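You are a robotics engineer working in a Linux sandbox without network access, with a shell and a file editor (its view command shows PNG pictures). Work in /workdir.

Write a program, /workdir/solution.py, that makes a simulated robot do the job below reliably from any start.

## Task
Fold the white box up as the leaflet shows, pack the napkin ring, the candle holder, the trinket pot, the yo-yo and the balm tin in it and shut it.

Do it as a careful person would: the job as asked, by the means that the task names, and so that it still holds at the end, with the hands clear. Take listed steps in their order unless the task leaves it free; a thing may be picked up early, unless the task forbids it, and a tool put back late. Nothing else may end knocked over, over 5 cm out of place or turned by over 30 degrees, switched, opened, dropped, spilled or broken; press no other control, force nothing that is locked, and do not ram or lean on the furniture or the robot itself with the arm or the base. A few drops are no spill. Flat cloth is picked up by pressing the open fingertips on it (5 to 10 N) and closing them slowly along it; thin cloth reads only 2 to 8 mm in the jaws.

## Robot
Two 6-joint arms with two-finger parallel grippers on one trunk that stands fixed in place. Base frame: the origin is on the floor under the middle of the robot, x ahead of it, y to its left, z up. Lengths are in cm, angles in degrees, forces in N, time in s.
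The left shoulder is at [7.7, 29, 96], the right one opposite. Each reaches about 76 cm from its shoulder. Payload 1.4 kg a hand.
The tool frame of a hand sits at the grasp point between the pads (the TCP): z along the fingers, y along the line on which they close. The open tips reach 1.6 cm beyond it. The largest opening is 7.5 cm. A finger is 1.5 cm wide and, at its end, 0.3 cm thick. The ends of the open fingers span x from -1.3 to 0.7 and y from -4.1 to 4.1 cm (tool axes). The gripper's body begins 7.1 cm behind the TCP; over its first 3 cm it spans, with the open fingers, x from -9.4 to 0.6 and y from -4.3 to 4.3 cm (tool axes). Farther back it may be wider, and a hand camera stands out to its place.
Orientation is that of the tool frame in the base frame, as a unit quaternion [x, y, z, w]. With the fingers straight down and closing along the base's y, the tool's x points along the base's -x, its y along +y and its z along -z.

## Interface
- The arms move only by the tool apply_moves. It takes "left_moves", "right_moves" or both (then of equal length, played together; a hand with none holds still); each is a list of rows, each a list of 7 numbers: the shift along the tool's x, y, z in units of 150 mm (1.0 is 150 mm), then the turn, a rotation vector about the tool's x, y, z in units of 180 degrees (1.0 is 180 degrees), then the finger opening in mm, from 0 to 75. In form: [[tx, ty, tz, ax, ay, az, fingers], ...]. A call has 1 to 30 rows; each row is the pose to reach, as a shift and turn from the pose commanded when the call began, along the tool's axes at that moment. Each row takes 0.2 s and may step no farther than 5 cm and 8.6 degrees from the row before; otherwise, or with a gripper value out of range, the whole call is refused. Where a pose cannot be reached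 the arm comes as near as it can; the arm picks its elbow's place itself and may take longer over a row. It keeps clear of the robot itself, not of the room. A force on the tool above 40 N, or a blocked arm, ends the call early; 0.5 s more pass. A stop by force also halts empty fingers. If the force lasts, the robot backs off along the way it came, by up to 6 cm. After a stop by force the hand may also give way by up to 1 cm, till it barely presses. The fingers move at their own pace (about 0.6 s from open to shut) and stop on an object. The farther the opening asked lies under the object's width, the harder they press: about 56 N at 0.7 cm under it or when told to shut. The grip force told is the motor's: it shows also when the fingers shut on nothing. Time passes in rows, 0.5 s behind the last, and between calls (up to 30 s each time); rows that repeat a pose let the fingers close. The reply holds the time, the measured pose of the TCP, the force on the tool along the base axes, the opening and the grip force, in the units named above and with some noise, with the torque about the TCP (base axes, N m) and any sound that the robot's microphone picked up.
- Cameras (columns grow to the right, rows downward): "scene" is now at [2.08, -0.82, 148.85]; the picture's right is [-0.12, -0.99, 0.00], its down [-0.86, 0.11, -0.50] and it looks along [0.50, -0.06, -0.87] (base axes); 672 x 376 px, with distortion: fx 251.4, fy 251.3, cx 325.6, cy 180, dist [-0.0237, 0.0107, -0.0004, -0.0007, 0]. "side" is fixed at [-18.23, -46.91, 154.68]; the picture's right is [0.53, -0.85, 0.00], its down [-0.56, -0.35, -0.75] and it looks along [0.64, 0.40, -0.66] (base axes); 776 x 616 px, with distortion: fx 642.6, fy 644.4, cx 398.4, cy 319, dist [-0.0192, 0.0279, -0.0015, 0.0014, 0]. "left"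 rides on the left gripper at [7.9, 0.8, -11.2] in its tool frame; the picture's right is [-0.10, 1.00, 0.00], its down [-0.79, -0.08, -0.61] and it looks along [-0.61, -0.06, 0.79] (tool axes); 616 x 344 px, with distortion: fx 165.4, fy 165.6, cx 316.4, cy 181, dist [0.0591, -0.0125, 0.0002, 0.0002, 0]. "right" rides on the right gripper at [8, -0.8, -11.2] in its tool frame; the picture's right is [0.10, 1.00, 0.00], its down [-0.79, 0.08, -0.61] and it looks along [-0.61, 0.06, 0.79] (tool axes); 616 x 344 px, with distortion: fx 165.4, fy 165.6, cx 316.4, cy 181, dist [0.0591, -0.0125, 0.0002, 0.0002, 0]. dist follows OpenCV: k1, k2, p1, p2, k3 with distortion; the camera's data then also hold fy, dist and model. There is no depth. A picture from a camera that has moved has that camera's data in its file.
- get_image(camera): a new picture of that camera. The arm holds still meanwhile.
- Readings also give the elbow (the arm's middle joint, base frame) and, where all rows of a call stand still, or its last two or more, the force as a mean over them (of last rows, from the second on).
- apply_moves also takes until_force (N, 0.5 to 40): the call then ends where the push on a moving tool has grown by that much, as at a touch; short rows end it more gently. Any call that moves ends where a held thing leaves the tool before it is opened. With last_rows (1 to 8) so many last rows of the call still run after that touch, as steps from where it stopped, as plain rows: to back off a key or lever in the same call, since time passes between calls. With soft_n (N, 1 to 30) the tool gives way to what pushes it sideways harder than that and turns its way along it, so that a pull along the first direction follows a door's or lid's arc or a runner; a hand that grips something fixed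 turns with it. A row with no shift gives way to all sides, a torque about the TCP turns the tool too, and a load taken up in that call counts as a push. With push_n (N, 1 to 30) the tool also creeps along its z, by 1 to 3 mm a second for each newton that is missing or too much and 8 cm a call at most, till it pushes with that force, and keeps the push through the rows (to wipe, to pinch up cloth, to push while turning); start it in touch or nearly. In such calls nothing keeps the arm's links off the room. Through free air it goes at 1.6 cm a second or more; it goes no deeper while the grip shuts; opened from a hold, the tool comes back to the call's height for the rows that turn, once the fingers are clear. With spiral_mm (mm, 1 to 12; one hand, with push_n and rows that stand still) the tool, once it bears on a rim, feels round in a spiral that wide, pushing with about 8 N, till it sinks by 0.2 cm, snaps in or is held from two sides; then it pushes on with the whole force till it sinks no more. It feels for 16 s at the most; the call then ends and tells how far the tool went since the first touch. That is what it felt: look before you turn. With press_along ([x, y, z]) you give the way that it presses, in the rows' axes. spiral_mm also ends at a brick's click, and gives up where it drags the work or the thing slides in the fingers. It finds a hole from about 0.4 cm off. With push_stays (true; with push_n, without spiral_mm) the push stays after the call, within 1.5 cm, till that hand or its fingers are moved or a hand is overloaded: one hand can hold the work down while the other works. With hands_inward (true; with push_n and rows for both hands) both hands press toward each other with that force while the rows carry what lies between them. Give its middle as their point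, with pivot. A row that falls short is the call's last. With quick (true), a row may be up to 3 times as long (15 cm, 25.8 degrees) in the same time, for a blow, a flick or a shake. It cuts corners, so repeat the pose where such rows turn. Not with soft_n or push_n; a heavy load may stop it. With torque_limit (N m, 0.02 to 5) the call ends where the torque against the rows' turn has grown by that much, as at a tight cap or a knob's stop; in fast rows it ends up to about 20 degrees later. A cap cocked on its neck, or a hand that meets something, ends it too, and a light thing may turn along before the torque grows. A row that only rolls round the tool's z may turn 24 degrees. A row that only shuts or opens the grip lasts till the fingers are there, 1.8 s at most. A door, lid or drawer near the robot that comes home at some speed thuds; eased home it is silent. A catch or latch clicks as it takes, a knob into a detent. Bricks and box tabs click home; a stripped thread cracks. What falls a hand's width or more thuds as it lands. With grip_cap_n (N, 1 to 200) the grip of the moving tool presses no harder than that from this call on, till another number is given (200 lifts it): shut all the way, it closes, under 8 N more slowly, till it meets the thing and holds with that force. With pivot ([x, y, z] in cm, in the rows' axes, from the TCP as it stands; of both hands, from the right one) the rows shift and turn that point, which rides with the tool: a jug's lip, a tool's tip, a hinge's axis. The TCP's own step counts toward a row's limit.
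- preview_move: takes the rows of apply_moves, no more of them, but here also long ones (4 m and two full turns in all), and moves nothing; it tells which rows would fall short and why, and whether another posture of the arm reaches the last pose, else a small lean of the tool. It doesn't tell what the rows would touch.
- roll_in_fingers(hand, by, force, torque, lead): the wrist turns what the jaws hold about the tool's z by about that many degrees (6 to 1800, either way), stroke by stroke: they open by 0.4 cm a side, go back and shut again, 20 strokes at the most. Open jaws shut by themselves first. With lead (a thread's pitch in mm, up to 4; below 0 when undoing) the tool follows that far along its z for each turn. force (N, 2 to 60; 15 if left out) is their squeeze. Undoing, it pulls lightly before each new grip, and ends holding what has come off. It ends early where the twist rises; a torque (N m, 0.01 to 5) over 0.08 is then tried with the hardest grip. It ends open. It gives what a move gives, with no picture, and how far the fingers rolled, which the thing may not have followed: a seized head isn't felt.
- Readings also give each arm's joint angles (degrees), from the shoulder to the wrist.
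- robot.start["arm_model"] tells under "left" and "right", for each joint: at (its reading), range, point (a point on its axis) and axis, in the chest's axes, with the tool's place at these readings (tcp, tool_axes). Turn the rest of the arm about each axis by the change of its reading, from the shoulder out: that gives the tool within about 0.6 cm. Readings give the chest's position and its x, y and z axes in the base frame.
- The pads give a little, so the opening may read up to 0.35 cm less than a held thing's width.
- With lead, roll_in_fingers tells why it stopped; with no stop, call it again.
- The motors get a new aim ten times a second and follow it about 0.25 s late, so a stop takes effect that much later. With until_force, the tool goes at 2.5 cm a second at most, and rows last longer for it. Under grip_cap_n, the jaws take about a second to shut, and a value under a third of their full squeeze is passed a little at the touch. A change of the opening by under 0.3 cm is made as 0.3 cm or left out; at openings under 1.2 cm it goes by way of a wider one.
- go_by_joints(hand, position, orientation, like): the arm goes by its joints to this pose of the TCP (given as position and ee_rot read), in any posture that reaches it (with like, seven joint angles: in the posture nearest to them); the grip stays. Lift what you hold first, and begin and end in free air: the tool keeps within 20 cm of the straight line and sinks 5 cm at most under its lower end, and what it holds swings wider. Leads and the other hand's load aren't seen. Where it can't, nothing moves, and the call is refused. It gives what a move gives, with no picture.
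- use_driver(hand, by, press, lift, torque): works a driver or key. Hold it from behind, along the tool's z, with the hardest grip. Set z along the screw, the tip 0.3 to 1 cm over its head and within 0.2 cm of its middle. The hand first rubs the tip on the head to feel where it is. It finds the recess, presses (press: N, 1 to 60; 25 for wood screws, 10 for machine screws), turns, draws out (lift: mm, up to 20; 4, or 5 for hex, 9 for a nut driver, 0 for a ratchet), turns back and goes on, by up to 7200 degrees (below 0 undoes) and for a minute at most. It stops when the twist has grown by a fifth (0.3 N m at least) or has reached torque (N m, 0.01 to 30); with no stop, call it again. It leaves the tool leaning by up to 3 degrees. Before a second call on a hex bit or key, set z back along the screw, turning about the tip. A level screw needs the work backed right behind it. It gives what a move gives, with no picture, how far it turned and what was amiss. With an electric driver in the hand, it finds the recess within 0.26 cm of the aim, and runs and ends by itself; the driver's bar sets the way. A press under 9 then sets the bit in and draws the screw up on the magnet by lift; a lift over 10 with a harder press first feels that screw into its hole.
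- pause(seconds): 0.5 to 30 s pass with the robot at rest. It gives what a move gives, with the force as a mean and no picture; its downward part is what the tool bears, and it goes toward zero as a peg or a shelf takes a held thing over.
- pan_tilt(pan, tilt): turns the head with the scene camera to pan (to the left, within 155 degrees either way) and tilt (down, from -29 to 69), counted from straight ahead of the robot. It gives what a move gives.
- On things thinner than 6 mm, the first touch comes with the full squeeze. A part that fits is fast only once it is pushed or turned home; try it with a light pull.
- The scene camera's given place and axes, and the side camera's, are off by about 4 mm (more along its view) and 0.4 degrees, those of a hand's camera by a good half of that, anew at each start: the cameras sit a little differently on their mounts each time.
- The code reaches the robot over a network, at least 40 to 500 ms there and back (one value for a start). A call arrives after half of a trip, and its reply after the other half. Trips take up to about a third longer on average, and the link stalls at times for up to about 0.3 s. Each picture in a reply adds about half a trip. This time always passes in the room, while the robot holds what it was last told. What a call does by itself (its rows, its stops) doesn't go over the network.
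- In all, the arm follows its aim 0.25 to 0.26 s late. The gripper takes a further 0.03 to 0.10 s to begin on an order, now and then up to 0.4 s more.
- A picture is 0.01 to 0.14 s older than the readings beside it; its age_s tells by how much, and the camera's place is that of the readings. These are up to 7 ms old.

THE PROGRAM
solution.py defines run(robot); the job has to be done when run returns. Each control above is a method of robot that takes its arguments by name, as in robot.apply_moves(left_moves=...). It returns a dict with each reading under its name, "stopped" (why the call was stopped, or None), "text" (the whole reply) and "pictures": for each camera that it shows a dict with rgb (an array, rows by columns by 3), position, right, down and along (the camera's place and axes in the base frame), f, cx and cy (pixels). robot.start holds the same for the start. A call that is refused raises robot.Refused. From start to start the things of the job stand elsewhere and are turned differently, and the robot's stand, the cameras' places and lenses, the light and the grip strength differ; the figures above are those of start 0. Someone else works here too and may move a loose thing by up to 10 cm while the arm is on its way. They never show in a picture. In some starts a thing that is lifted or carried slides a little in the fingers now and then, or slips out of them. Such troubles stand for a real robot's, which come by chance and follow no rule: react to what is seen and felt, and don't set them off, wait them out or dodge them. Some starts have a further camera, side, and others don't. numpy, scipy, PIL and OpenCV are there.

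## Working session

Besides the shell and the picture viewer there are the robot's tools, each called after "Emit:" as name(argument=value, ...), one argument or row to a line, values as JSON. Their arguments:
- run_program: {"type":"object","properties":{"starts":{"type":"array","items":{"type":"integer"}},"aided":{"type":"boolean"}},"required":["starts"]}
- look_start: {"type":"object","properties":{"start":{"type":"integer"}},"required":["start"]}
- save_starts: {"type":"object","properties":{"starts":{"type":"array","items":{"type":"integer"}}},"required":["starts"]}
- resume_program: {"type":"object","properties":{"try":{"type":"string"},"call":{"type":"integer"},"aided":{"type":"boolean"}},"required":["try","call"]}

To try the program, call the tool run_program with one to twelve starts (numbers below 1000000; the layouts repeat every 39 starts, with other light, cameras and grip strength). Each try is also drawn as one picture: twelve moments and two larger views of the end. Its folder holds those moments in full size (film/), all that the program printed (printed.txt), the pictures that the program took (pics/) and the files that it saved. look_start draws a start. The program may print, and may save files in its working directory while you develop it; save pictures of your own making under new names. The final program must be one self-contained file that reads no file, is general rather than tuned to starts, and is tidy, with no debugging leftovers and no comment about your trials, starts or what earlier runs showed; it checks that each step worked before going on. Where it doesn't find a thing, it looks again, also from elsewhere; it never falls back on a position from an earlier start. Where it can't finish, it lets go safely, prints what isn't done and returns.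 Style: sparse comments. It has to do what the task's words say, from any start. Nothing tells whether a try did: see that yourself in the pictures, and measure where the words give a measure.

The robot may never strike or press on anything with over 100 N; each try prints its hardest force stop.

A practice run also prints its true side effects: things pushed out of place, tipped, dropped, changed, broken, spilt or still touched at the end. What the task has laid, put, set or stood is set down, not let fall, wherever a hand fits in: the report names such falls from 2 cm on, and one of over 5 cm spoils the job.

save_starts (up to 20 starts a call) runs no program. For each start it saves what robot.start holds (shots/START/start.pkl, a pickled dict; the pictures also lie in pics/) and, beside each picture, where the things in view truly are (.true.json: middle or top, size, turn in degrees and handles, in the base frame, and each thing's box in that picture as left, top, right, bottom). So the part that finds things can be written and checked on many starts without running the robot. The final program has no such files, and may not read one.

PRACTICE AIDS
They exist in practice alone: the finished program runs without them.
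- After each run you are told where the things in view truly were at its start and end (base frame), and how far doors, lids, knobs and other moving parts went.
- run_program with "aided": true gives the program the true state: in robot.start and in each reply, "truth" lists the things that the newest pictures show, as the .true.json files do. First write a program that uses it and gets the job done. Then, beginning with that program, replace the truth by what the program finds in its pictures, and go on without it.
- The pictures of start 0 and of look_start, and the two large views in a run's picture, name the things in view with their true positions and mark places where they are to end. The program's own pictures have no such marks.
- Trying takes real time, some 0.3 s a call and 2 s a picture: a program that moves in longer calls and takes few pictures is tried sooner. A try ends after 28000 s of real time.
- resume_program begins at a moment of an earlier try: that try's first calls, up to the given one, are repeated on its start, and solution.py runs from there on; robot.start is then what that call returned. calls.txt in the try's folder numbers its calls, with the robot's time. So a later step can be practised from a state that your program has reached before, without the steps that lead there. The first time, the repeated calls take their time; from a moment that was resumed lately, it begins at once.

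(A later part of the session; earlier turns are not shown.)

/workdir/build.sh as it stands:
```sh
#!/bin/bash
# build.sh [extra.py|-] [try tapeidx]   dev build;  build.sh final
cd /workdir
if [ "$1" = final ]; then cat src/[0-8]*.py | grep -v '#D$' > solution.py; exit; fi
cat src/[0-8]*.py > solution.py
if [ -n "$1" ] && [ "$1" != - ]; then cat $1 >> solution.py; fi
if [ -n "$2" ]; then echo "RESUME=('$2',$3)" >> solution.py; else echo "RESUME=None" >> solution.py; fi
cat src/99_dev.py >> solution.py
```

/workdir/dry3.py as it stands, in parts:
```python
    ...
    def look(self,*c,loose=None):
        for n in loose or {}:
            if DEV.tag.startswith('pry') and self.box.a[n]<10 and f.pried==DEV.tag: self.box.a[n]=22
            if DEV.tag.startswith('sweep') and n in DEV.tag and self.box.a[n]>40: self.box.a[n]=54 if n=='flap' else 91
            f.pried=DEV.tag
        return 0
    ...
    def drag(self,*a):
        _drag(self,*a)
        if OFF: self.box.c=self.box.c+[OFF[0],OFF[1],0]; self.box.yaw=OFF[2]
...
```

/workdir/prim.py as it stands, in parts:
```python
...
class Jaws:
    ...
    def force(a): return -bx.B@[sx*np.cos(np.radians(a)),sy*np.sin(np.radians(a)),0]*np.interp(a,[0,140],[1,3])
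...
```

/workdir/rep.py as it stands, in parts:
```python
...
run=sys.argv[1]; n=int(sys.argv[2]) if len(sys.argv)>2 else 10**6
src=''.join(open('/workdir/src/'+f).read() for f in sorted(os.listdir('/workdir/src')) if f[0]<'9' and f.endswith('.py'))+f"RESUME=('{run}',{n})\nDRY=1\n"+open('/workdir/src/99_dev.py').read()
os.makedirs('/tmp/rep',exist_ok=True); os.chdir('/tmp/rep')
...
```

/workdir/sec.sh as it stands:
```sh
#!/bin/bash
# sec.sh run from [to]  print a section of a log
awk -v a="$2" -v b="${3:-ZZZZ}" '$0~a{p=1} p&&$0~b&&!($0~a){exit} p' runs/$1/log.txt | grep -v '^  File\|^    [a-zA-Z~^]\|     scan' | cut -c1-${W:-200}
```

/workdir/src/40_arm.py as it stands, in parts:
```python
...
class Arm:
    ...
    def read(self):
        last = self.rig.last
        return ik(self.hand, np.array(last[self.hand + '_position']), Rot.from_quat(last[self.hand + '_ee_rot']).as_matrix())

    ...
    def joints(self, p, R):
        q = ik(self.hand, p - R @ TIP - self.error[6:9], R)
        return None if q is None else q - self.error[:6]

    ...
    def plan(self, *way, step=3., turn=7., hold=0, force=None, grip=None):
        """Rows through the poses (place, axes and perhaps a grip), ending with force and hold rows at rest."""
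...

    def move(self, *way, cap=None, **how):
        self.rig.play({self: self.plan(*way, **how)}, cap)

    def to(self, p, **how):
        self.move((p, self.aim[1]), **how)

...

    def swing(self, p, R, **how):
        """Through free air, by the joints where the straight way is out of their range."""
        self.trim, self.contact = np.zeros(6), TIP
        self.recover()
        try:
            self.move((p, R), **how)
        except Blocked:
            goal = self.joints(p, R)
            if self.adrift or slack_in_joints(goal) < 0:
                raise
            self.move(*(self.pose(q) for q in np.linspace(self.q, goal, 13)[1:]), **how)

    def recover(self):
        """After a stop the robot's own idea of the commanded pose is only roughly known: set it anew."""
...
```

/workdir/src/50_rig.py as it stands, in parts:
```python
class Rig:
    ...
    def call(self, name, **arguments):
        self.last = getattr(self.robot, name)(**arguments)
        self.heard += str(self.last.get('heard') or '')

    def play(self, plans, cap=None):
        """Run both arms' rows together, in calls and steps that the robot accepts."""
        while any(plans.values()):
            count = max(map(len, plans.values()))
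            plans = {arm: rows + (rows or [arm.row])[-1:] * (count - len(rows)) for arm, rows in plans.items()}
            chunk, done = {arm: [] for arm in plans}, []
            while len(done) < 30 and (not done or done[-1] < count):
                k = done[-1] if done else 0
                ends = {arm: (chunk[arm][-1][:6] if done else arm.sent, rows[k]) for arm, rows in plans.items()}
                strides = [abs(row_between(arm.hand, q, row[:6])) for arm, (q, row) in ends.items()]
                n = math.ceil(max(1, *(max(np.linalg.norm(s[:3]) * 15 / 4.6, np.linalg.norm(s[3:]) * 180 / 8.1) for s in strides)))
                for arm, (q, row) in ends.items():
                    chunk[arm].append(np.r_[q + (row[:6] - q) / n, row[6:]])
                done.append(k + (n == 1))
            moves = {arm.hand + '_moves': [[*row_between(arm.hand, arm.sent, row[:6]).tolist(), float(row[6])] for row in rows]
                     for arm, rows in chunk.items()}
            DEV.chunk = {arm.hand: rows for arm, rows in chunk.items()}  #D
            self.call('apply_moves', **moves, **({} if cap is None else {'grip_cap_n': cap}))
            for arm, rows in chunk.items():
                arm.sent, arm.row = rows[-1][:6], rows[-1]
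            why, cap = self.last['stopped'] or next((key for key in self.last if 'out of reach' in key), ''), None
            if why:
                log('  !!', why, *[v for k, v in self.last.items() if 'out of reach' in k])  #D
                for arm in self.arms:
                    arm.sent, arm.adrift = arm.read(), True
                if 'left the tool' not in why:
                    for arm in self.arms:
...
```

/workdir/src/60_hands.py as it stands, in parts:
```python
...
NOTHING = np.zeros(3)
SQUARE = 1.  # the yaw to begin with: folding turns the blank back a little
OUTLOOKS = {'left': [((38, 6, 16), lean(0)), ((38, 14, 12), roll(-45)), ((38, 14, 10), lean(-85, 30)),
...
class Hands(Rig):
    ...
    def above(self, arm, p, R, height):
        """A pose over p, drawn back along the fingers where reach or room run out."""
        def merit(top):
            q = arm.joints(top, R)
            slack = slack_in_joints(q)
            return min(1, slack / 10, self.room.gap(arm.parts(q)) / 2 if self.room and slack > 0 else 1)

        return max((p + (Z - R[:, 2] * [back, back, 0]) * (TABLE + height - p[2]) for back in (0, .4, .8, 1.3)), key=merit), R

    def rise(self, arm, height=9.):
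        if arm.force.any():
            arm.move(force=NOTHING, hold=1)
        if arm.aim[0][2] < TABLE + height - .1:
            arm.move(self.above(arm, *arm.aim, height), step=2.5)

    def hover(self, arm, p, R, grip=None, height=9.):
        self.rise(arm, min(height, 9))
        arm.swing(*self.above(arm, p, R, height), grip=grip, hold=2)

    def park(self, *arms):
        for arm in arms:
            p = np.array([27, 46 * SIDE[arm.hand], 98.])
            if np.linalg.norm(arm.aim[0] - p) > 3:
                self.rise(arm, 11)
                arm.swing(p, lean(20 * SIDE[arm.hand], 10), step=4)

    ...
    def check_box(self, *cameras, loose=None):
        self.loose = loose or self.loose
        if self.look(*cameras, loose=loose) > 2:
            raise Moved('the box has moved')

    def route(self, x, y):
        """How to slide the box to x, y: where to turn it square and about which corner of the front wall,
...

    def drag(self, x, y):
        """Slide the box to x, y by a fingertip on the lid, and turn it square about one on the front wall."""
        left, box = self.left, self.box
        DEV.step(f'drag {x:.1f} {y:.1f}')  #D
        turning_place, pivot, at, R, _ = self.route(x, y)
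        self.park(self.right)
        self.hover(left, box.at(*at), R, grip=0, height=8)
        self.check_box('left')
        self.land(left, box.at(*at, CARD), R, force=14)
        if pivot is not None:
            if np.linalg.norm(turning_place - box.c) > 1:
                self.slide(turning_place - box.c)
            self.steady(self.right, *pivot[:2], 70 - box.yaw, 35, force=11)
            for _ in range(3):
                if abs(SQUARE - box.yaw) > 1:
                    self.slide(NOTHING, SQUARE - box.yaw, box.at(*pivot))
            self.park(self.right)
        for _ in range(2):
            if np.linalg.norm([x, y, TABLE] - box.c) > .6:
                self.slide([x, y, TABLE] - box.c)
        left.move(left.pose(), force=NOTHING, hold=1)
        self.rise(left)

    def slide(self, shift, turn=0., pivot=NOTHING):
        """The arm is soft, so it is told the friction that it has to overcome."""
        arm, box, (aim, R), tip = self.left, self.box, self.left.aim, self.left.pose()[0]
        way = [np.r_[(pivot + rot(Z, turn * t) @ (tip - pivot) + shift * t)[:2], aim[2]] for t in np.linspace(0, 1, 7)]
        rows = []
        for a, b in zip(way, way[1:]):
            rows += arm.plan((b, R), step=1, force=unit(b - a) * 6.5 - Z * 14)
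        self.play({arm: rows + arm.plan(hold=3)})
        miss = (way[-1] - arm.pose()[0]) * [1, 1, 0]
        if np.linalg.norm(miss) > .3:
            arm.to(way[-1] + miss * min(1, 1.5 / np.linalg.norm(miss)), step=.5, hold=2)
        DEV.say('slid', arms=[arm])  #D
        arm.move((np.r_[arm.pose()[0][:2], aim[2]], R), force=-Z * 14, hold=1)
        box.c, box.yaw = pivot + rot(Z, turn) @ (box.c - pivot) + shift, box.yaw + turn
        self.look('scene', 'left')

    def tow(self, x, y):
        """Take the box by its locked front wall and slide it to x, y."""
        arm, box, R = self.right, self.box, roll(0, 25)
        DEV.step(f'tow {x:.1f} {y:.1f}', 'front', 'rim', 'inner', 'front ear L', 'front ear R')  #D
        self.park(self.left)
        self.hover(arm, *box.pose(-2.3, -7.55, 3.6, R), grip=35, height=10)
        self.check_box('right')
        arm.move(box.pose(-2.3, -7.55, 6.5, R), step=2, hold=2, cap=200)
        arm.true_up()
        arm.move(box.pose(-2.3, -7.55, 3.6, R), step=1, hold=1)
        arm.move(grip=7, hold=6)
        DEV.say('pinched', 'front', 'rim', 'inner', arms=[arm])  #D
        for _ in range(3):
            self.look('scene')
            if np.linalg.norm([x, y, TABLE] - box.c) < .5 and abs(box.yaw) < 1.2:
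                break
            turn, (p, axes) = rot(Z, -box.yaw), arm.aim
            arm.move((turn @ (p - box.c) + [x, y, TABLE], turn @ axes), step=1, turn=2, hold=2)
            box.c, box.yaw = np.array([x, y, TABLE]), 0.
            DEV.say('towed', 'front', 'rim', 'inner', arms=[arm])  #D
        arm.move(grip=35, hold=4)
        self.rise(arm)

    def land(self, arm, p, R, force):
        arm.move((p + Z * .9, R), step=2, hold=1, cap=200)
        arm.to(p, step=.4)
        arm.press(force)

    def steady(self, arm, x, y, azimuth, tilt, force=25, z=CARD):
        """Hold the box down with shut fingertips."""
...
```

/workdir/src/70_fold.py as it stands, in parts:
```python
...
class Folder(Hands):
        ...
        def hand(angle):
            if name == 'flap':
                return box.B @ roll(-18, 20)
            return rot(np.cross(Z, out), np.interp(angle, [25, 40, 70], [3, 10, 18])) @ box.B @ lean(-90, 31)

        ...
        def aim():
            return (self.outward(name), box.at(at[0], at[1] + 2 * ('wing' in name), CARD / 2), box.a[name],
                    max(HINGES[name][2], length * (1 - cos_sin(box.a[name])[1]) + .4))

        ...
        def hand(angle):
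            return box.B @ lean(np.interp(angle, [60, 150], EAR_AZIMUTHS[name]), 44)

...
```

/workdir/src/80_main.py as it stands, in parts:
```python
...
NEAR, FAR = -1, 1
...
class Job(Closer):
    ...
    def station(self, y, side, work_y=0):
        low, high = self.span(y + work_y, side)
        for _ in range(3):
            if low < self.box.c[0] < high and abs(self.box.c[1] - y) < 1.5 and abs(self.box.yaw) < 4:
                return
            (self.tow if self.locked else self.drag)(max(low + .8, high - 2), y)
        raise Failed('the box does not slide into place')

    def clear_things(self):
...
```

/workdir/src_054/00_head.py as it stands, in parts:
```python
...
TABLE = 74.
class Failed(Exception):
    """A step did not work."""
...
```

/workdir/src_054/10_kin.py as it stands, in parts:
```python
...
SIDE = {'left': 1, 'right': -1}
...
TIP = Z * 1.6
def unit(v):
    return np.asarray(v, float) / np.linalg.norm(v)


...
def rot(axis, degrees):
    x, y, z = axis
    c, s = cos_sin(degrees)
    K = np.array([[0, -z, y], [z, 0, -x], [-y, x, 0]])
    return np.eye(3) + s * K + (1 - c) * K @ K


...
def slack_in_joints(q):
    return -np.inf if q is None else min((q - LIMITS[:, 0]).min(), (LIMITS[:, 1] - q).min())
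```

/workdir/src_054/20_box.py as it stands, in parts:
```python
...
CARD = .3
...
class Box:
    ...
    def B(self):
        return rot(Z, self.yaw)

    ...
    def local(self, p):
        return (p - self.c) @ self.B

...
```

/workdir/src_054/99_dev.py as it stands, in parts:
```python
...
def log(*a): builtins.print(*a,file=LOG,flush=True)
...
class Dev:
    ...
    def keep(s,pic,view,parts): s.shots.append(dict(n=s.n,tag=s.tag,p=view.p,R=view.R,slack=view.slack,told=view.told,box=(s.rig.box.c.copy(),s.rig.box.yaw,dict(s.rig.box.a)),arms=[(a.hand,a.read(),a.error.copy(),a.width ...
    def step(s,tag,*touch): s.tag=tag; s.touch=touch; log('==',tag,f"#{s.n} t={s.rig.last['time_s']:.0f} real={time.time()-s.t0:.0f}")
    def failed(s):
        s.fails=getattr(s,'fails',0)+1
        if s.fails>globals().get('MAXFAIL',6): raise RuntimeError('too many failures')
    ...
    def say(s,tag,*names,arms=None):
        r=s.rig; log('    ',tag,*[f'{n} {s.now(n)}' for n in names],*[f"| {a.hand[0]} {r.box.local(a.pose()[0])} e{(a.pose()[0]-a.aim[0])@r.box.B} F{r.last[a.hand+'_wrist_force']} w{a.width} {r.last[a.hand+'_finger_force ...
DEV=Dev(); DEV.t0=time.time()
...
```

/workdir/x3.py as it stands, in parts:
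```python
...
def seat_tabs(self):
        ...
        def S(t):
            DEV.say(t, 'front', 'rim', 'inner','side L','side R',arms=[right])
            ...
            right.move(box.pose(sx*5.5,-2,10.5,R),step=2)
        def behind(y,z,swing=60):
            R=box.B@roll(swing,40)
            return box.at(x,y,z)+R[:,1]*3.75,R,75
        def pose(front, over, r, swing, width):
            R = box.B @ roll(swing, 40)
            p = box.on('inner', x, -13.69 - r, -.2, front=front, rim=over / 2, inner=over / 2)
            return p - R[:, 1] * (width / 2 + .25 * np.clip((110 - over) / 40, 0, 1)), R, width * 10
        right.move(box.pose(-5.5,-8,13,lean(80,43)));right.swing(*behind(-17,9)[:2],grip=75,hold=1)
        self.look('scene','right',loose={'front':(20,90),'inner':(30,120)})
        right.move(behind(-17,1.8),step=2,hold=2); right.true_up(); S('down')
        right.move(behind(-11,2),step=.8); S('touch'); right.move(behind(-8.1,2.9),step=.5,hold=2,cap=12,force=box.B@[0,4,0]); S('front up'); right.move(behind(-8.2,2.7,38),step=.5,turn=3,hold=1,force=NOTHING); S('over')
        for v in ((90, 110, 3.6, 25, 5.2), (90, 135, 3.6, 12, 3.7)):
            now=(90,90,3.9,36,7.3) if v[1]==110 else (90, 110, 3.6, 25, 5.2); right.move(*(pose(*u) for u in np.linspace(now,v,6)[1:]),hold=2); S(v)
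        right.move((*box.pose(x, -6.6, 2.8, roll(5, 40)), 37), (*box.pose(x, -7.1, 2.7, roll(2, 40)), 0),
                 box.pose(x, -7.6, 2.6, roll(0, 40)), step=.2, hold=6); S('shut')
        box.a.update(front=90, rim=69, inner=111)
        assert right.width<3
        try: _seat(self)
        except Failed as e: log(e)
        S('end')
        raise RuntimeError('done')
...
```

```bash
cd /workdir; W=210 ./sec.sh 061_start5 '== seat' | head -50
```

```text
== seat #356 t=582 real=20
     open front 88.2 rim 10.3 inner 131.2 side L 91.8 side R 91.9 | r [-1.55 -7.08  3.05] e[0.75 0.52 0.45] F[0.1, -1.4, 2.6] w4.56 0.2 
     up front 52.0 rim 6.0 inner 81.7 side L 91.8 side R 91.8 | r [-2.15 -8.96 12.96] e[ 0.15  0.04 -0.04] F[2.8, 4.4, -1.7] w6.94 0.2 
   #360 look s r 0.99/197 moved 0.17 [39.76 20.17] -0.9 err [-1.34  0.47] 1.1 | front 51 (52.0) | inner 81 (81.7)
     out 7.3 front 52.0 rim 6.0 inner 81.7 side L 91.8 side R 86.4 | r [ 7.58 -1.86  4.41] e[0.28 0.14 0.31] F[-8.5, -7.3, 0.9] w0.0 40.4 
     back front 49.2 rim 6.0 inner 81.9 side L 91.8 side R 86.4 | r [ 5.62 -2.16  3.97] e[ 0.12 -0.16 -0.33] F[8.5, 7.3, -1.8] w0.0 39.8 
     out 7.45 front 49.2 rim 6.0 inner 81.9 side L 82.6 side R 86.4 | r [-7.22 -2.07  3.86] e[ 0.23 -0.07 -0.24] F[4.2, 5.0, -2.3] w0.0 40.3 
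     back front 49.2 rim 6.0 inner 81.9 side L 82.6 side R 86.4 | r [-5.19 -1.85  4.36] e[0.31 0.15 0.06] F[-5.1, -5.5, 1.9] w0.0 39.9 
   #374 look s r 0.96/128 moved 0.11 [39.69 20.21] -1.1 err [-1.41  0.51] 0.9 | front 53 (49.2) | inner 75 (81.8)
     down front 49.2 rim 6.0 inner 81.8 side L 82.6 side R 86.4 | r [ -2.2  -15.13   4.93] e[ 0.1  -0.01 -0.12] F[-0.3, -1.0, 3.3] w7.51 0.0 
     touch front 49.2 rim 6.0 inner 81.8 side L 82.6 side R 86.4 | r [-2.31 -8.92  5.65] e[-0.01  0.2   0.41] F[-0.6, -2.4, 2.8] w7.51 0.0 
     front up front 90.5 rim 6.0 inner 81.7 side L 82.6 side R 86.4 | r [-2.27 -6.28  6.1 ] e[ 0.03 -0.06 -0.05] F[-1.9, -8.0, 1.3] w7.51 0.5 
     over front 72.8 rim 6.0 inner 81.7 side L 82.6 side R 86.4 | r [-2.1  -5.69  4.74] e[ 0.2  -0.45 -0.26] F[-2.3, -5.4, 2.1] w7.51 0.3 
     (90, 110, 3.6, 25, 5.2) front 64.9 rim 5.9 inner 83.7 side L 82.6 side R 86.4 | r [-2.24 -6.54  3.46] e[ 0.06 -0.28 -0.05] F[-0.6, -1.8, 0.6] w5.24 4.1 
     (90, 135, 3.6, 12, 3.7) front 70.5 rim 3.7 inner 92.7 side L 82.6 side R 86.4 | r [-2.2  -6.55  2.91] e[ 0.1  -0.14  0.17] F[-2.6, -6.9, 1.9] w5.13 8.4 
     shut front 71.5 rim 7.1 inner 97.3 side L 82.6 side R 86.4 | r [-2.32 -6.97  2.63] e[-0.02  0.63  0.03] F[-0.3, -2.7, 0.3] w5.1 8.0 
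Traceback (most recent call last):
AssertionError

END real 91 cpu 17
```

```bash
cd /workdir; python3 - <<'E'
s=open('x3.py').read()
s=s.replace("right.move(behind(-8.1,2.9),step=.5,hold=2,cap=12,force=box.B@[0,4,0])","right.move(behind(-8.1,3.4),step=.5,hold=2,cap=12,force=box.B@[0,6,0])")
s=s.replace("right.move(behind(-8.2,2.7,38),step=.5,turn=3,hold=1,force=NOTHING); S('over')","right.move(behind(-8.1,3.3,30),step=.5,turn=3,hold=1,force=box.B@[0,8,0]); S('over')")
i=s.index("        for v in ((90, 110"); j=s.index("        right.move((*box.pose(x, -6.6")
s=s[:i]+"""        for v,f in (((-8.1,3,22,5.2),7),((-8.1,2.6,12,3.7),3)):
            now=(-8.1,3.3,30,7.5) if f==7 else (-8.1,3,22,5.2); right.move(*(behind(*u) for u in np.linspace(now,v,6)[1:]),hold=2,force=box.B@[0,f,0]); S(v)
        right.move(force=NOTHING,hold=1)
"""+s[j:]
s=s.replace("swing=60):","swing=60,w=7.5):").replace("R[:,1]*3.75,R,75","R[:,1]*w/2,R,10*w")
open('x3.py','w').write(s)
E
./build.sh x3.py 055_start5 356
```

```text
(no output)
```

Emit:
resume_program(
  try="055_start5",
  call=356,
  aided=true,
)

```text
start 5: the program ran to its end; ended at 648 s after 26 calls; force stops 0; side effects: gift box is still touched; gift box front is still touched; gift box roll is still touched; gift box inner is still touched; picture: runs/062_start5/film.png
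truly, at the start (base frame, cm): white box middle [45.5, 24.2, 74.1], turned -16.0 degrees; napkin ring middle [59.8, 0.5, 75.0], turned 16.0 degrees; white box inside top [45.5, 24.4, 74.3], turned -16.0 degrees; candle holder middle [48.1, -11.8, 75.0], turned -8.0 degrees; trinket pot middle [36.4, -3.1, 75.1], turned -11.0 degrees; yo-yo middle [47.8, 0.9, 75.1], turned -77.0 degrees; balm tin middle [58.9, -11.1, 74.9], turned -9.0 degrees; white box left front ear middle [32.8, 17.0, 74.1], turned to -0.0 degrees (shut 90.0, open 0.0); white box wall top middle [41.8, 11.4, 74.1], turned to -0.0 degrees (shut 90.0, open 0.0); white box inner wall middle [41.0, 8.7, 74.1], turned to -0.0 degrees (shut 90.0, open 0.0); white box front wall middle [42.6, 14.2, 74.1], turned to -0.0 degrees (shut 90.0, open 0.0); white box left side middle [35.6, 27.1, 74.1], turned to -0.0 degrees (shut 90.0, open 0.0); white box right front ear middle [52.4, 11.3, 74.1], turned to -0.0 degrees (shut 90.0, open 0.0); white box left back ear middle [38.5, 37.1, 74.1], turned to 0.0 degrees (shut 90.0, open 0.0); white box right side middle [55.3, 21.4, 74.1], turned to -0.0 degrees (shut 90.0, open 0.0); white box back wall middle [48.4, 34.3, 74.1], turned to -0.0 degrees (shut 90.0, open 0.0)
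truly, at the end (base frame, cm): white box middle [41.1, 19.7, 74.1], turned -2.0 degrees; napkin ring middle [56.7, -19.7, 75.0], turned -3.0 degrees; white box inside top [41.1, 19.9, 74.3], turned -2.0 degrees; candle holder middle [48.1, -11.8, 75.0], turned -8.0 degrees; trinket pot middle [34.0, -6.1, 75.1], turned -12.0 degrees; yo-yo middle [41.8, -7.4, 75.1], turned -82.0 degrees; balm tin middle [58.9, -11.1, 74.9], turned -9.0 degrees; white box left front ear middle [35.9, 12.3, 76.8], turned to 89.1 degrees (shut 90.0, open 0.0); white box inner wall middle [40.8, 13.5, 78.6], turned to 120.3 degrees (shut 90.0, open 0.0); white box front wall middle [40.7, 11.5, 76.7], turned to 84.2 degrees (shut 90.0, open 0.0); white box wall top middle [40.7, 11.3, 79.6], turned to 5.4 degrees (shut 90.0, open 0.0); white box left back ear middle [36.5, 27.6, 76.8], turned to 87.2 degrees (shut 90.0, open 0.0); white box right back ear middle [46.2, 27.2, 76.8], turned to 88.0 degrees (shut 90.0, open 0.0); white box back wall middle [41.5, 30.2, 74.2], turned to 0.2 degrees (shut 90.0, open 0.0); white box left side middle [33.3, 20.0, 76.7], turned to 87.9 degrees (shut 90.0, open 0.0); white box right front ear middle [45.6, 11.9, 76.8], turned to 89.1 degrees (shut 90.0, open 0.0)
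truly, parts that move: white box left front ear turns from 90 (shut) to 0 (open) degrees: -0 at the start, -0 to 90.5 on the way, 89.1 at the end; white box wall top turns from 90 (shut) to 0 (open) degrees: -0 at the start, -0 to 15 on the way, 5.4 at the end; white box inner wall turns from 90 (shut) to 0 (open) degrees: -0 at the start, -0 to 138.8 on the way, 120.3 at the end; white box front wall turns from 90 (shut) to 0 (open) degrees: -0 at the start, -0 to 90.5 on the way, 84.2 at the end; white box left side turns from 90 (shut) to 0 (open) degrees: -0 at the start, -0 to 91.8 on the way, 87.9 at the end; white box right front ear turns from 90 (shut) to 0 (open) degrees: -0 at the start, -0 to 90.1 on the way, 89.1 at the end; white box left back ear turns from 90 (shut) to 0 (open) degrees: 0 at the start, 0 to 87.3 on the way, 87.2 at the end; white box right side turns from 90 (shut) to 0 (open) degrees: -0 at the start, -0 to 91.8 on the way, 86.3 at the end
CRASH
```

```bash
cd /workdir; W=210 ./sec.sh 062_start5 '== seat' | tail -n +9 | head -50
```

```text
   #374 look s r 0.95/125 moved 0.13 [39.67 20.2 ] -1.1 err [-1.43  0.5 ] 0.9 | front 51 (49.0) | inner 78 (81.9)
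     down front 49.0 rim 6.0 inner 81.9 side L 82.8 side R 86.3 | r [ -2.23 -15.24   4.94] e[ 0.07 -0.11 -0.11] F[-0.3, -0.9, 3.2] w7.51 0.0 
     touch front 49.0 rim 6.0 inner 81.8 side L 82.8 side R 86.3 | r [-2.4  -8.91  5.5 ] e[-0.1   0.21  0.25] F[-0.8, -2.5, 3.0] w7.51 0.0 
     front up front 90.5 rim 6.0 inner 81.7 side L 82.8 side R 86.3 | r [-2.45 -6.22  6.29] e[-0.15  0.   -0.36] F[-1.6, -7.6, -1.2] w7.51 0.5 
     over front 90.5 rim 6.0 inner 81.7 side L 82.8 side R 86.3 | r [-2.56 -4.67  5.08] e[-0.26  0.18 -0.1 ] F[-2.3, -9.0, 0.6] w7.51 0.4 
     (-8.1, 3, 22, 5.2) front 80.1 rim 6.0 inner 103.4 side L 83.1 side R 86.3 | r [-2.58 -5.73  4.  ] e[-0.28 -0.04  0.03] F[-3.7, -9.4, 4.9] w5.34 12.4 
     (-8.1, 2.6, 12, 3.7) front 81.9 rim 7.6 inner 110.5 side L 85.9 side R 86.3 | r [-2.37 -5.83  3.27] e[-0.07  0.46  0.28] F[0.3, -2.4, 2.7] w4.9 9.5 
     shut front 84.2 rim 5.4 inner 120.3 side L 87.9 side R 86.3 | r [-2.2  -6.2   2.87] e[0.1  1.4  0.27] F[-1.3, -1.1, 0.1] w4.52 9.7 
Traceback (most recent call last):
AssertionError

END real 105 cpu 18
```

```bash
cd /workdir; python3 - <<'E'
s=open('x3.py').read()
i=s.index("; right.move(behind(-8.1,3.3,30)"); j=s.index("        right.move((*box.pose(x, -6.6")
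s=s[:i]+"""
        right.move(*(behind(*u) for u in np.linspace((-8.1,3.4,60,7.5),(-8.1,3,42,5),7)[1:]),hold=2,force=box.B@[0,7,0]); S('over')
        now=(90,85,3.4,42,5)
        for v,f in (((90,110,3.6,27,4.7),5),((90,135,3.6,12,3.7),0)):
            right.move(*(pose(*u) for u in np.linspace(now,v,6)[1:]),hold=2,force=box.B@[0,f,0]); S(v); now=v
"""+s[j:]
open('x3.py','w').write(s)
E
./build.sh x3.py 055_start5 356
```

```text
(no output)
```

Emit:
resume_program(
  try="055_start5",
  call=356,
  aided=true,
)

```text
start 5: the program ran to its end; ended at 672 s after 40 calls; force stops 0; side effects: none; picture: runs/063_start5/film.png
truly, at the start (base frame, cm): white box middle [45.5, 24.2, 74.1], turned -16.0 degrees; napkin ring middle [59.8, 0.5, 75.0], turned 16.0 degrees; white box inside top [45.5, 24.4, 74.3], turned -16.0 degrees; candle holder middle [48.1, -11.8, 75.0], turned -8.0 degrees; trinket pot middle [36.4, -3.1, 75.1], turned -11.0 degrees; yo-yo middle [47.8, 0.9, 75.1], turned -77.0 degrees; balm tin middle [58.9, -11.1, 74.9], turned -9.0 degrees; white box left front ear middle [32.8, 17.0, 74.1], turned to -0.0 degrees (shut 90.0, open 0.0); white box wall top middle [41.8, 11.4, 74.1], turned to -0.0 degrees (shut 90.0, open 0.0); white box inner wall middle [41.0, 8.7, 74.1], turned to -0.0 degrees (shut 90.0, open 0.0); white box front wall middle [42.6, 14.2, 74.1], turned to -0.0 degrees (shut 90.0, open 0.0); white box left side middle [35.6, 27.1, 74.1], turned to -0.0 degrees (shut 90.0, open 0.0); white box right front ear middle [52.4, 11.3, 74.1], turned to -0.0 degrees (shut 90.0, open 0.0); white box left back ear middle [38.5, 37.1, 74.1], turned to 0.0 degrees (shut 90.0, open 0.0); white box right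 side middle [55.3, 21.4, 74.1], turned to -0.0 degrees (shut 90.0, open 0.0); white box back wall middle [48.4, 34.3, 74.1], turned to -0.0 degrees (shut 90.0, open 0.0)
truly, at the end (base frame, cm): white box middle [41.1, 19.8, 74.1], turned -2.0 degrees; napkin ring middle [56.7, -19.7, 75.0], turned -3.0 degrees; white box inside top [41.1, 20.0, 74.3], turned -2.0 degrees; candle holder middle [48.1, -11.8, 75.0], turned -8.0 degrees; trinket pot middle [34.0, -6.1, 75.1], turned -12.0 degrees; yo-yo middle [41.8, -7.4, 75.1], turned -82.0 degrees; balm tin middle [58.9, -11.1, 74.9], turned -9.0 degrees; white box wall top middle [40.8, 12.2, 79.3], turned to 84.5 degrees (shut 90.0, open 0.0); white box left front ear middle [36.0, 12.4, 76.7], turned to 89.6 degrees (shut 90.0, open 0.0); white box inner wall middle [40.8, 12.6, 76.8], turned to 94.6 degrees (shut 90.0, open 0.0); white box front wall middle [40.8, 11.9, 76.7], turned to 89.5 degrees (shut 90.0, open 0.0); white box right back ear middle [46.3, 27.3, 76.7], turned to 88.0 degrees (shut 90.0, open 0.0); white box right side middle [48.8, 19.5, 76.7], turned to 89.1 degrees (shut 90.0, open 0.0); white box right front ear middle [45.5, 12.0, 76.7], turned to 89.6 degrees (shut 90.0, open 0.0); white box left side middle [33.4, 20.1, 76.7], turned to 89.1 degrees (shut 90.0, open 0.0); white box back wall middle [41.6, 30.3, 74.1], turned to 0.0 degrees (shut 90.0, open 0.0)
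truly, parts that move: white box left front ear turns from 90 (shut) to 0 (open) degrees: -0 at the start, -0 to 91.2 on the way, 89.6 at the end; white box wall top turns from 90 (shut) to 0 (open) degrees: -0 at the start, -0 to 85.4 on the way, 84.5 at the end; white box inner wall turns from 90 (shut) to 0 (open) degrees: -0 at the start, -0 to 138.8 on the way, 94.6 at the end; white box front wall turns from 90 (shut) to 0 (open) degrees: -0 at the start, -0 to 90.6 on the way, 89.5 at the end; white box left side turns from 90 (shut) to 0 (open) degrees: -0 at the start, -0 to 91.8 on the way, 89.1 at the end; white box right front ear turns from 90 (shut) to 0 (open) degrees: -0 at the start, -0 to 92.5 on the way, 89.6 at the end; white box left back ear turns from 90 (shut) to 0 (open) degrees: 0 at the start, 0 to 87.3 on the way, 87.2 at the end; white box right side turns from 90 (shut) to 0 (open) degrees: -0 at the start, -0 to 91.8 on the way, 89.1 at the end
CRASH
```

```bash
cd /workdir; W=210 ./sec.sh 063_start5 '== seat' | tail -n +12 | head -50
```

```text
     front up front 90.5 rim 5.9 inner 81.7 side L 82.5 side R 85.8 | r [-2.46 -6.23  6.3 ] e[-0.16 -0.01 -0.35] F[-1.0, -7.3, -1.9] w7.51 0.5 
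     over front 90.5 rim 7.4 inner 88.4 side L 82.5 side R 85.8 | r [-2.45 -6.11  4.73] e[-0.15  0.13  0.06] F[0.8, -4.2, 0.3] w5.07 2.1 
     (90, 110, 3.6, 27, 4.7) front 90.6 rim 8.5 inner 106.9 side L 82.5 side R 85.8 | r [-2.26 -5.87  3.79] e[0.04 0.13 0.25] F[-3.1, -7.8, 4.3] w4.62 1.9 
  !! stopped in row 7 (right hand): the held thing left the tool; the commanded pose is now the measured one
     (90, 135, 3.6, 12, 3.7) front 89.8 rim 16.3 inner 118.5 side L 84.4 side R 85.8 | r [-2.14 -6.27  3.12] e[0.16 0.13 0.39] F[-2.7, -3.8, 6.6] w3.64 1.7 
     shut front 90.4 rim 26.1 inner 125.8 side L 86.3 side R 85.8 | r [-1.97 -6.8   2.85] e[0.33 0.8  0.25] F[2.3, 4.2, 3.7] w2.48 8.6 
== seat #382 t=648 real=112
  !! stopped in row 1 (right hand): the held thing left the tool; the commanded pose is now the measured one
     press front 90.5 rim 70.9 inner 100.7 | l [ 5.17 -7.26  5.04] e[-0.43  0.09 -0.56] F[-1.3, -0.4, 24.0] w0.0 40.3 | r [-2.14 -7.25  2.67] e[0.16 0.15 0.17] F[0.0, -0.8, 1.4] w1.53 0.6 
     close front 90.1 rim 69.2 inner 110.8 | l [ 5.42 -7.35  5.46] e[-0.18 -0.   -0.14] F[2.3, -2.2, 8.8] w0.0 40.1 | r [-1.96 -7.53  2.46] e[0.34 0.07 0.26] F[0.5, 3.1, 4.5] w0.92 4.1 
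     press front 90.4 rim 82.4 inner 98.0 | l [ 5.11 -7.13  4.88] e[-0.49  0.22 -0.72] F[2.9, -2.2, 26.1] w0.0 40.4 | r [-1.98 -7.47  2.41] e[0.32 0.13 0.21] F[0.2, 0.7, 3.6] w0.95 6.2 click, click
     ease front 90.5 rim 85.4 inner 95.0 | l [ 5.11 -7.12  4.85] e[-0.49  0.23 -0.75] F[0.1, -3.0, 25.5] w0.0 39.8 | r [-2.17 -7.59  2.12] e[ 0.13  0.01 -0.08] F[0.4, 3.4, 0.7] w1.26 0.2 
     open front 89.5 rim 84.5 inner 94.6 | l [ 7.14  4.22 10.99] e[ 0.14  0.22 -0.01] F[-0.9, 0.7, -2.5] w0.0 40.4 | r [-2.19 -7.55  2.13] e[ 0.11  0.05 -0.07] F[-1.5, -2.3, -0.5] w3.54 0.0 
     end front 89.5 rim 84.5 inner 94.6 side L 89.1 side R 89.1 | r [-2.09 -7.43  9.78] e[ 0.21  0.17 -0.22] F[-0.1, -0.3, -1.7] w3.54 0.1 
Traceback (most recent call last):
RuntimeError: done

END real 150 cpu 18
```

```bash
cd /workdir; cp -r src src_055
python3 - <<'E'
import re
def sub(f,a,b,n=1):
    s=open(f).read(); assert s.count(a)>=1,(f,a); open(f,'w').write(s.replace(a,b) if n==0 else s.replace(a,b,n))
f='src/40_arm.py'
sub(f,"""    def move(self, *way, cap=None, **how):
        self.rig.play({self: self.plan(*way, **how)}, cap)
""","""    def move(self, *way, cap=None, push=None, **how):
        self.adrift |= push is not None
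        self.rig.play({self: self.plan(*way, **how)}, cap, push)
""")
sub(f,'''    def swing(self, p, R, **how):
        """Through free air, by the joints where the straight way is out of their range."""
        self.trim, self.contact = np.zeros(6), TIP
        self.recover()
        try:
            self.move((p, R), **how)
        except Blocked:
            goal = self.joints(p, R)
            if self.adrift or slack_in_joints(goal) < 0:
                raise
            self.move(*(self.pose(q) for q in np.linspace(self.q, goal, 13)[1:]), **how)
''','''    def go(self, p, R, **how):
        """By the joints where the straight way is out of their range."""
        try:
            rows = self.plan((p, R), **how)
        except Blocked:
            goal = self.joints(p, R)
            if slack_in_joints(goal) < 0:
                raise
            rows = self.plan(*(self.pose(q) for q in np.linspace(self.q, goal, 13)[1:]), **how)
        self.rig.play({self: rows})

    def swing(self, p, R, **how):
        """Through free air."""
        self.trim, self.contact = np.zeros(6), TIP
        self.recover()
        self.go(p, R, **how)
''')
f='src/50_rig.py'
sub(f,"def play(self, plans, cap=None):","def play(self, plans, cap=None, push=None):")
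sub(f,"""            self.call('apply_moves', **moves, **({} if cap is None else {'grip_cap_n': cap}))
""","""            self.call('apply_moves', **moves, **{key: n for key, n in (('grip_cap_n', cap), ('push_n', push)) if n})
""")
f='src/60_hands.py'
sub(f,'''        """A pose over p, drawn back along the fingers where reach or room run out."""''','''        """A pose over p, drawn back along the fingers or to the shoulder where reach or room run out."""''')
sub(f,"""        return max((p + (Z - R[:, 2] * [back, back, 0]) * (TABLE + height - p[2]) for back in (0, .4, .8, 1.3)), key=merit), R
""","""        def best(way, backs):
            return max((p + (Z - way * [back, back, 0]) * (TABLE + height - p[2]) for back in backs), key=merit)

        top = best(R[:, 2], (0, .4, .8, 1.3))
        return top if merit(top) > 0 else best(unit(p - [6, 30 * SIDE[arm.hand], p[2]]), (.4, -.4, .8, -.8, 1.3)), R
""")
sub(f,"arm.move(self.above(arm, *arm.aim, height), step=2.5)","arm.go(*self.above(arm, *arm.aim, height), step=2.5)")
s=open(f).read()
i=s.index("    def drag(self, x, y):"); j=s.index("    def tow(self, x, y):")
s=s[:i]+'''    def drag(self, x, y):
        """Slide the box to x, y by a fingertip on the lid, and turn it square about one on the front wall."""
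        DEV.step(f'drag {x:.1f} {y:.1f}')  #D
        turning_place, pivot, at, R, _ = self.route(x, y)
        self.park(self.right)
        if pivot is not None:
            self.slide(at, R, turning_place, 1.5)
            self.steady(self.right, *pivot[:2], 70 - self.box.yaw, 35, force=9)
            self.slide(at, R, None, .6)
            self.park(self.right)
        self.slide(at, R, np.array([x, y, TABLE]), .6)
        self.lift_off(self.left)

    def lift_off(self, arm):
        if arm.force.any():
            arm.move((arm.pose()[0] + Z * 3, arm.aim[1]), force=NOTHING, step=1)
        self.rise(arm, 8)

    def slide(self, at, R, goal, near):
        """In short strokes, as the fingertip slips at times. With no goal the box turns square about the right hand."""
        arm, box = self.left, self.box
        for _ in range(16):
            tip = arm.pose()[0] if arm.force.any() else box.at(*at)
            pivot, turn = self.right.pose()[0] * [1, 1, 0], np.clip(SQUARE - box.yaw, -11, 11) * (goal is None)
            shift = NOTHING if goal is None else (goal - box.c) * min(1, 6 / (np.linalg.norm(goal - box.c) + .01))
            stroke = pivot + rot(Z, turn) @ (tip - pivot) + shift - tip
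            if np.linalg.norm(stroke) < near:
                return
            if arm.force.any() and np.linalg.norm(box.local(tip)[:2] - at) < 3:
                self.stroke(tip, stroke)
                box.c, box.yaw = pivot + rot(Z, turn * .9) @ (box.c - pivot) + shift, box.yaw + turn * .9
                self.look('scene', 'left')
                DEV.say('after', arms=[arm])  #D
            else:
                self.lift_off(arm)
                self.hover(arm, box.at(*at), R, grip=0, height=8)
                self.check_box('left')
                self.land(arm, box.at(*at, CARD), R, force=10)
        raise Failed('the box does not follow the finger')

    def stroke(self, tip, way):
        """The arm is soft, so it is told the friction that it has to overcome."""
        arm, flat = self.left, np.array([1, 1, 0])
        goal = (tip + way + unit(way) * .3) * flat + Z * arm.aim[0][2]
        arm.to(goal, step=.7, force=unit(way) * 4 - Z * 10, push=PUSH, hold=2)
        for _ in range(3):
            DEV.say(f'stroke {way[:2]}', arms=[arm])  #D
            miss = (goal - arm.pose()[0]) * flat
            if np.linalg.norm(miss) < .3 or np.linalg.norm(way) > 5:
                break
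            arm.to(arm.aim[0] + miss * min(1, 1.2 / np.linalg.norm(miss)), step=.5, push=PUSH, hold=2)
        arm.to(arm.pose()[0] * flat + Z * goal[2], force=-Z * 10, push=PUSH, hold=1)

'''+s[j:]
s=s.replace("SQUARE = 1. ","PUSH = 10\nSQUARE = 1. ")
open(f,'w').write(s)
f='src/99_dev.py'
sub(f,"""def step(s,tag,*touch): s.tag=tag;""","""def step(s,tag,*touch):
        if tag.startswith(globals().get('STOP','zz')): log('== STOP',s.rig.last['time_s']); raise RuntimeError('stop')
        s.tag=tag;""")
E
cat > x4.py <<'E'
def lay_out(self):
        self.clear_things()
        self.station(self.folding_y, NEAR)
        self.park(*self.arms)
        self.look('scene')
        raise RuntimeError('stop')
Job.lay_out=lay_out
MAXFAIL=3
E
cat dry2.py | head -50; python3 dry3.py 4 35 2>&1 | tail
```

```text
import sys,pickle,os,copy,numpy as np
from scipy.spatial.transform import Rotation as Rot
import tr
src=open('/workdir/solution.py').read()
class Fake:
    class Refused(Exception): pass
    def __init__(f,s):
        f.start=tr.start(s); f.start['truth']=list(tr.truth(s).values()); f.now=dict(f.start); f.now.pop('truth',0); f.pics=f.start['pictures']; f.hook=None
    def apply_moves(f,**kw):
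        r=dict(f.now); r['stopped']=None
        for h in('left','right'):
            rows=kw.get(h+'_moves'); R=Rot.from_quat(r[h+'_ee_rot']); p=np.array(r[h+'_position'])
            if not rows: continue
            assert len(rows)<=30
            A=np.array([[0]*7]+rows); assert np.linalg.norm(np.diff(A[:,:3],axis=0),axis=1).max()*15<=5,'step'
            Q=Rot.from_rotvec(A[:,3:6]*np.pi); assert np.degrees((Q[:-1].inv()*Q[1:]).magnitude()).max()<=8.6,'turn'
            r[h+'_position']=list(p+R.apply(A[-1,:3]*15)); r[h+'_ee_rot']=list((R*Q[-1]).as_quat()); r[h+'_width']=A[-1,6]/10; n=len(rows)
        r['time_s']+=n*.2+.8; f.now=r
        if f.hook: f.hook(r,kw)
        return r
    def get_image(f,camera): return dict(pictures={camera:f.pics.get(camera)})
    def pause(f,seconds): return f.now
    def pan_tilt(f,**k): return f.now
    def go_by_joints(f,**k): return f.now
def load():
    d="/tmp/dry"+os.environ.get("D",""); os.makedirs(d,exist_ok=True); os.chdir(d); G={'DRY':1}; exec(compile(src,'/workdir/solution.py','exec'),G); G['RESUME']=None; return G
if __name__=='__main__':
    for s in map(int,sys.argv[1:]):
        G=load(); f=Fake(s); T=tr.truth(s)['white box']
        def find(self,*a): self.box.c[:2]=T['centre'][:2]; self.box.yaw=T['yaw']; return True
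        G['Rig'].find_box=find; G['Rig'].sight=lambda *a:0; G['Rig'].look=lambda *a:0; G['Rig'].view=lambda *a:0
        G['run'](f); t=open('log.txt').read()
        print(s,'dry ok, t=',round(f.now['time_s'])) if 'Traceback' not in t else print(s,t[-300:])
4 seat ['attempt', 'lock_front', 'seat_tabs'] RuntimeError: done
35 seat ['attempt', 'lock_front', 'seat_tabs'] RuntimeError: done
```

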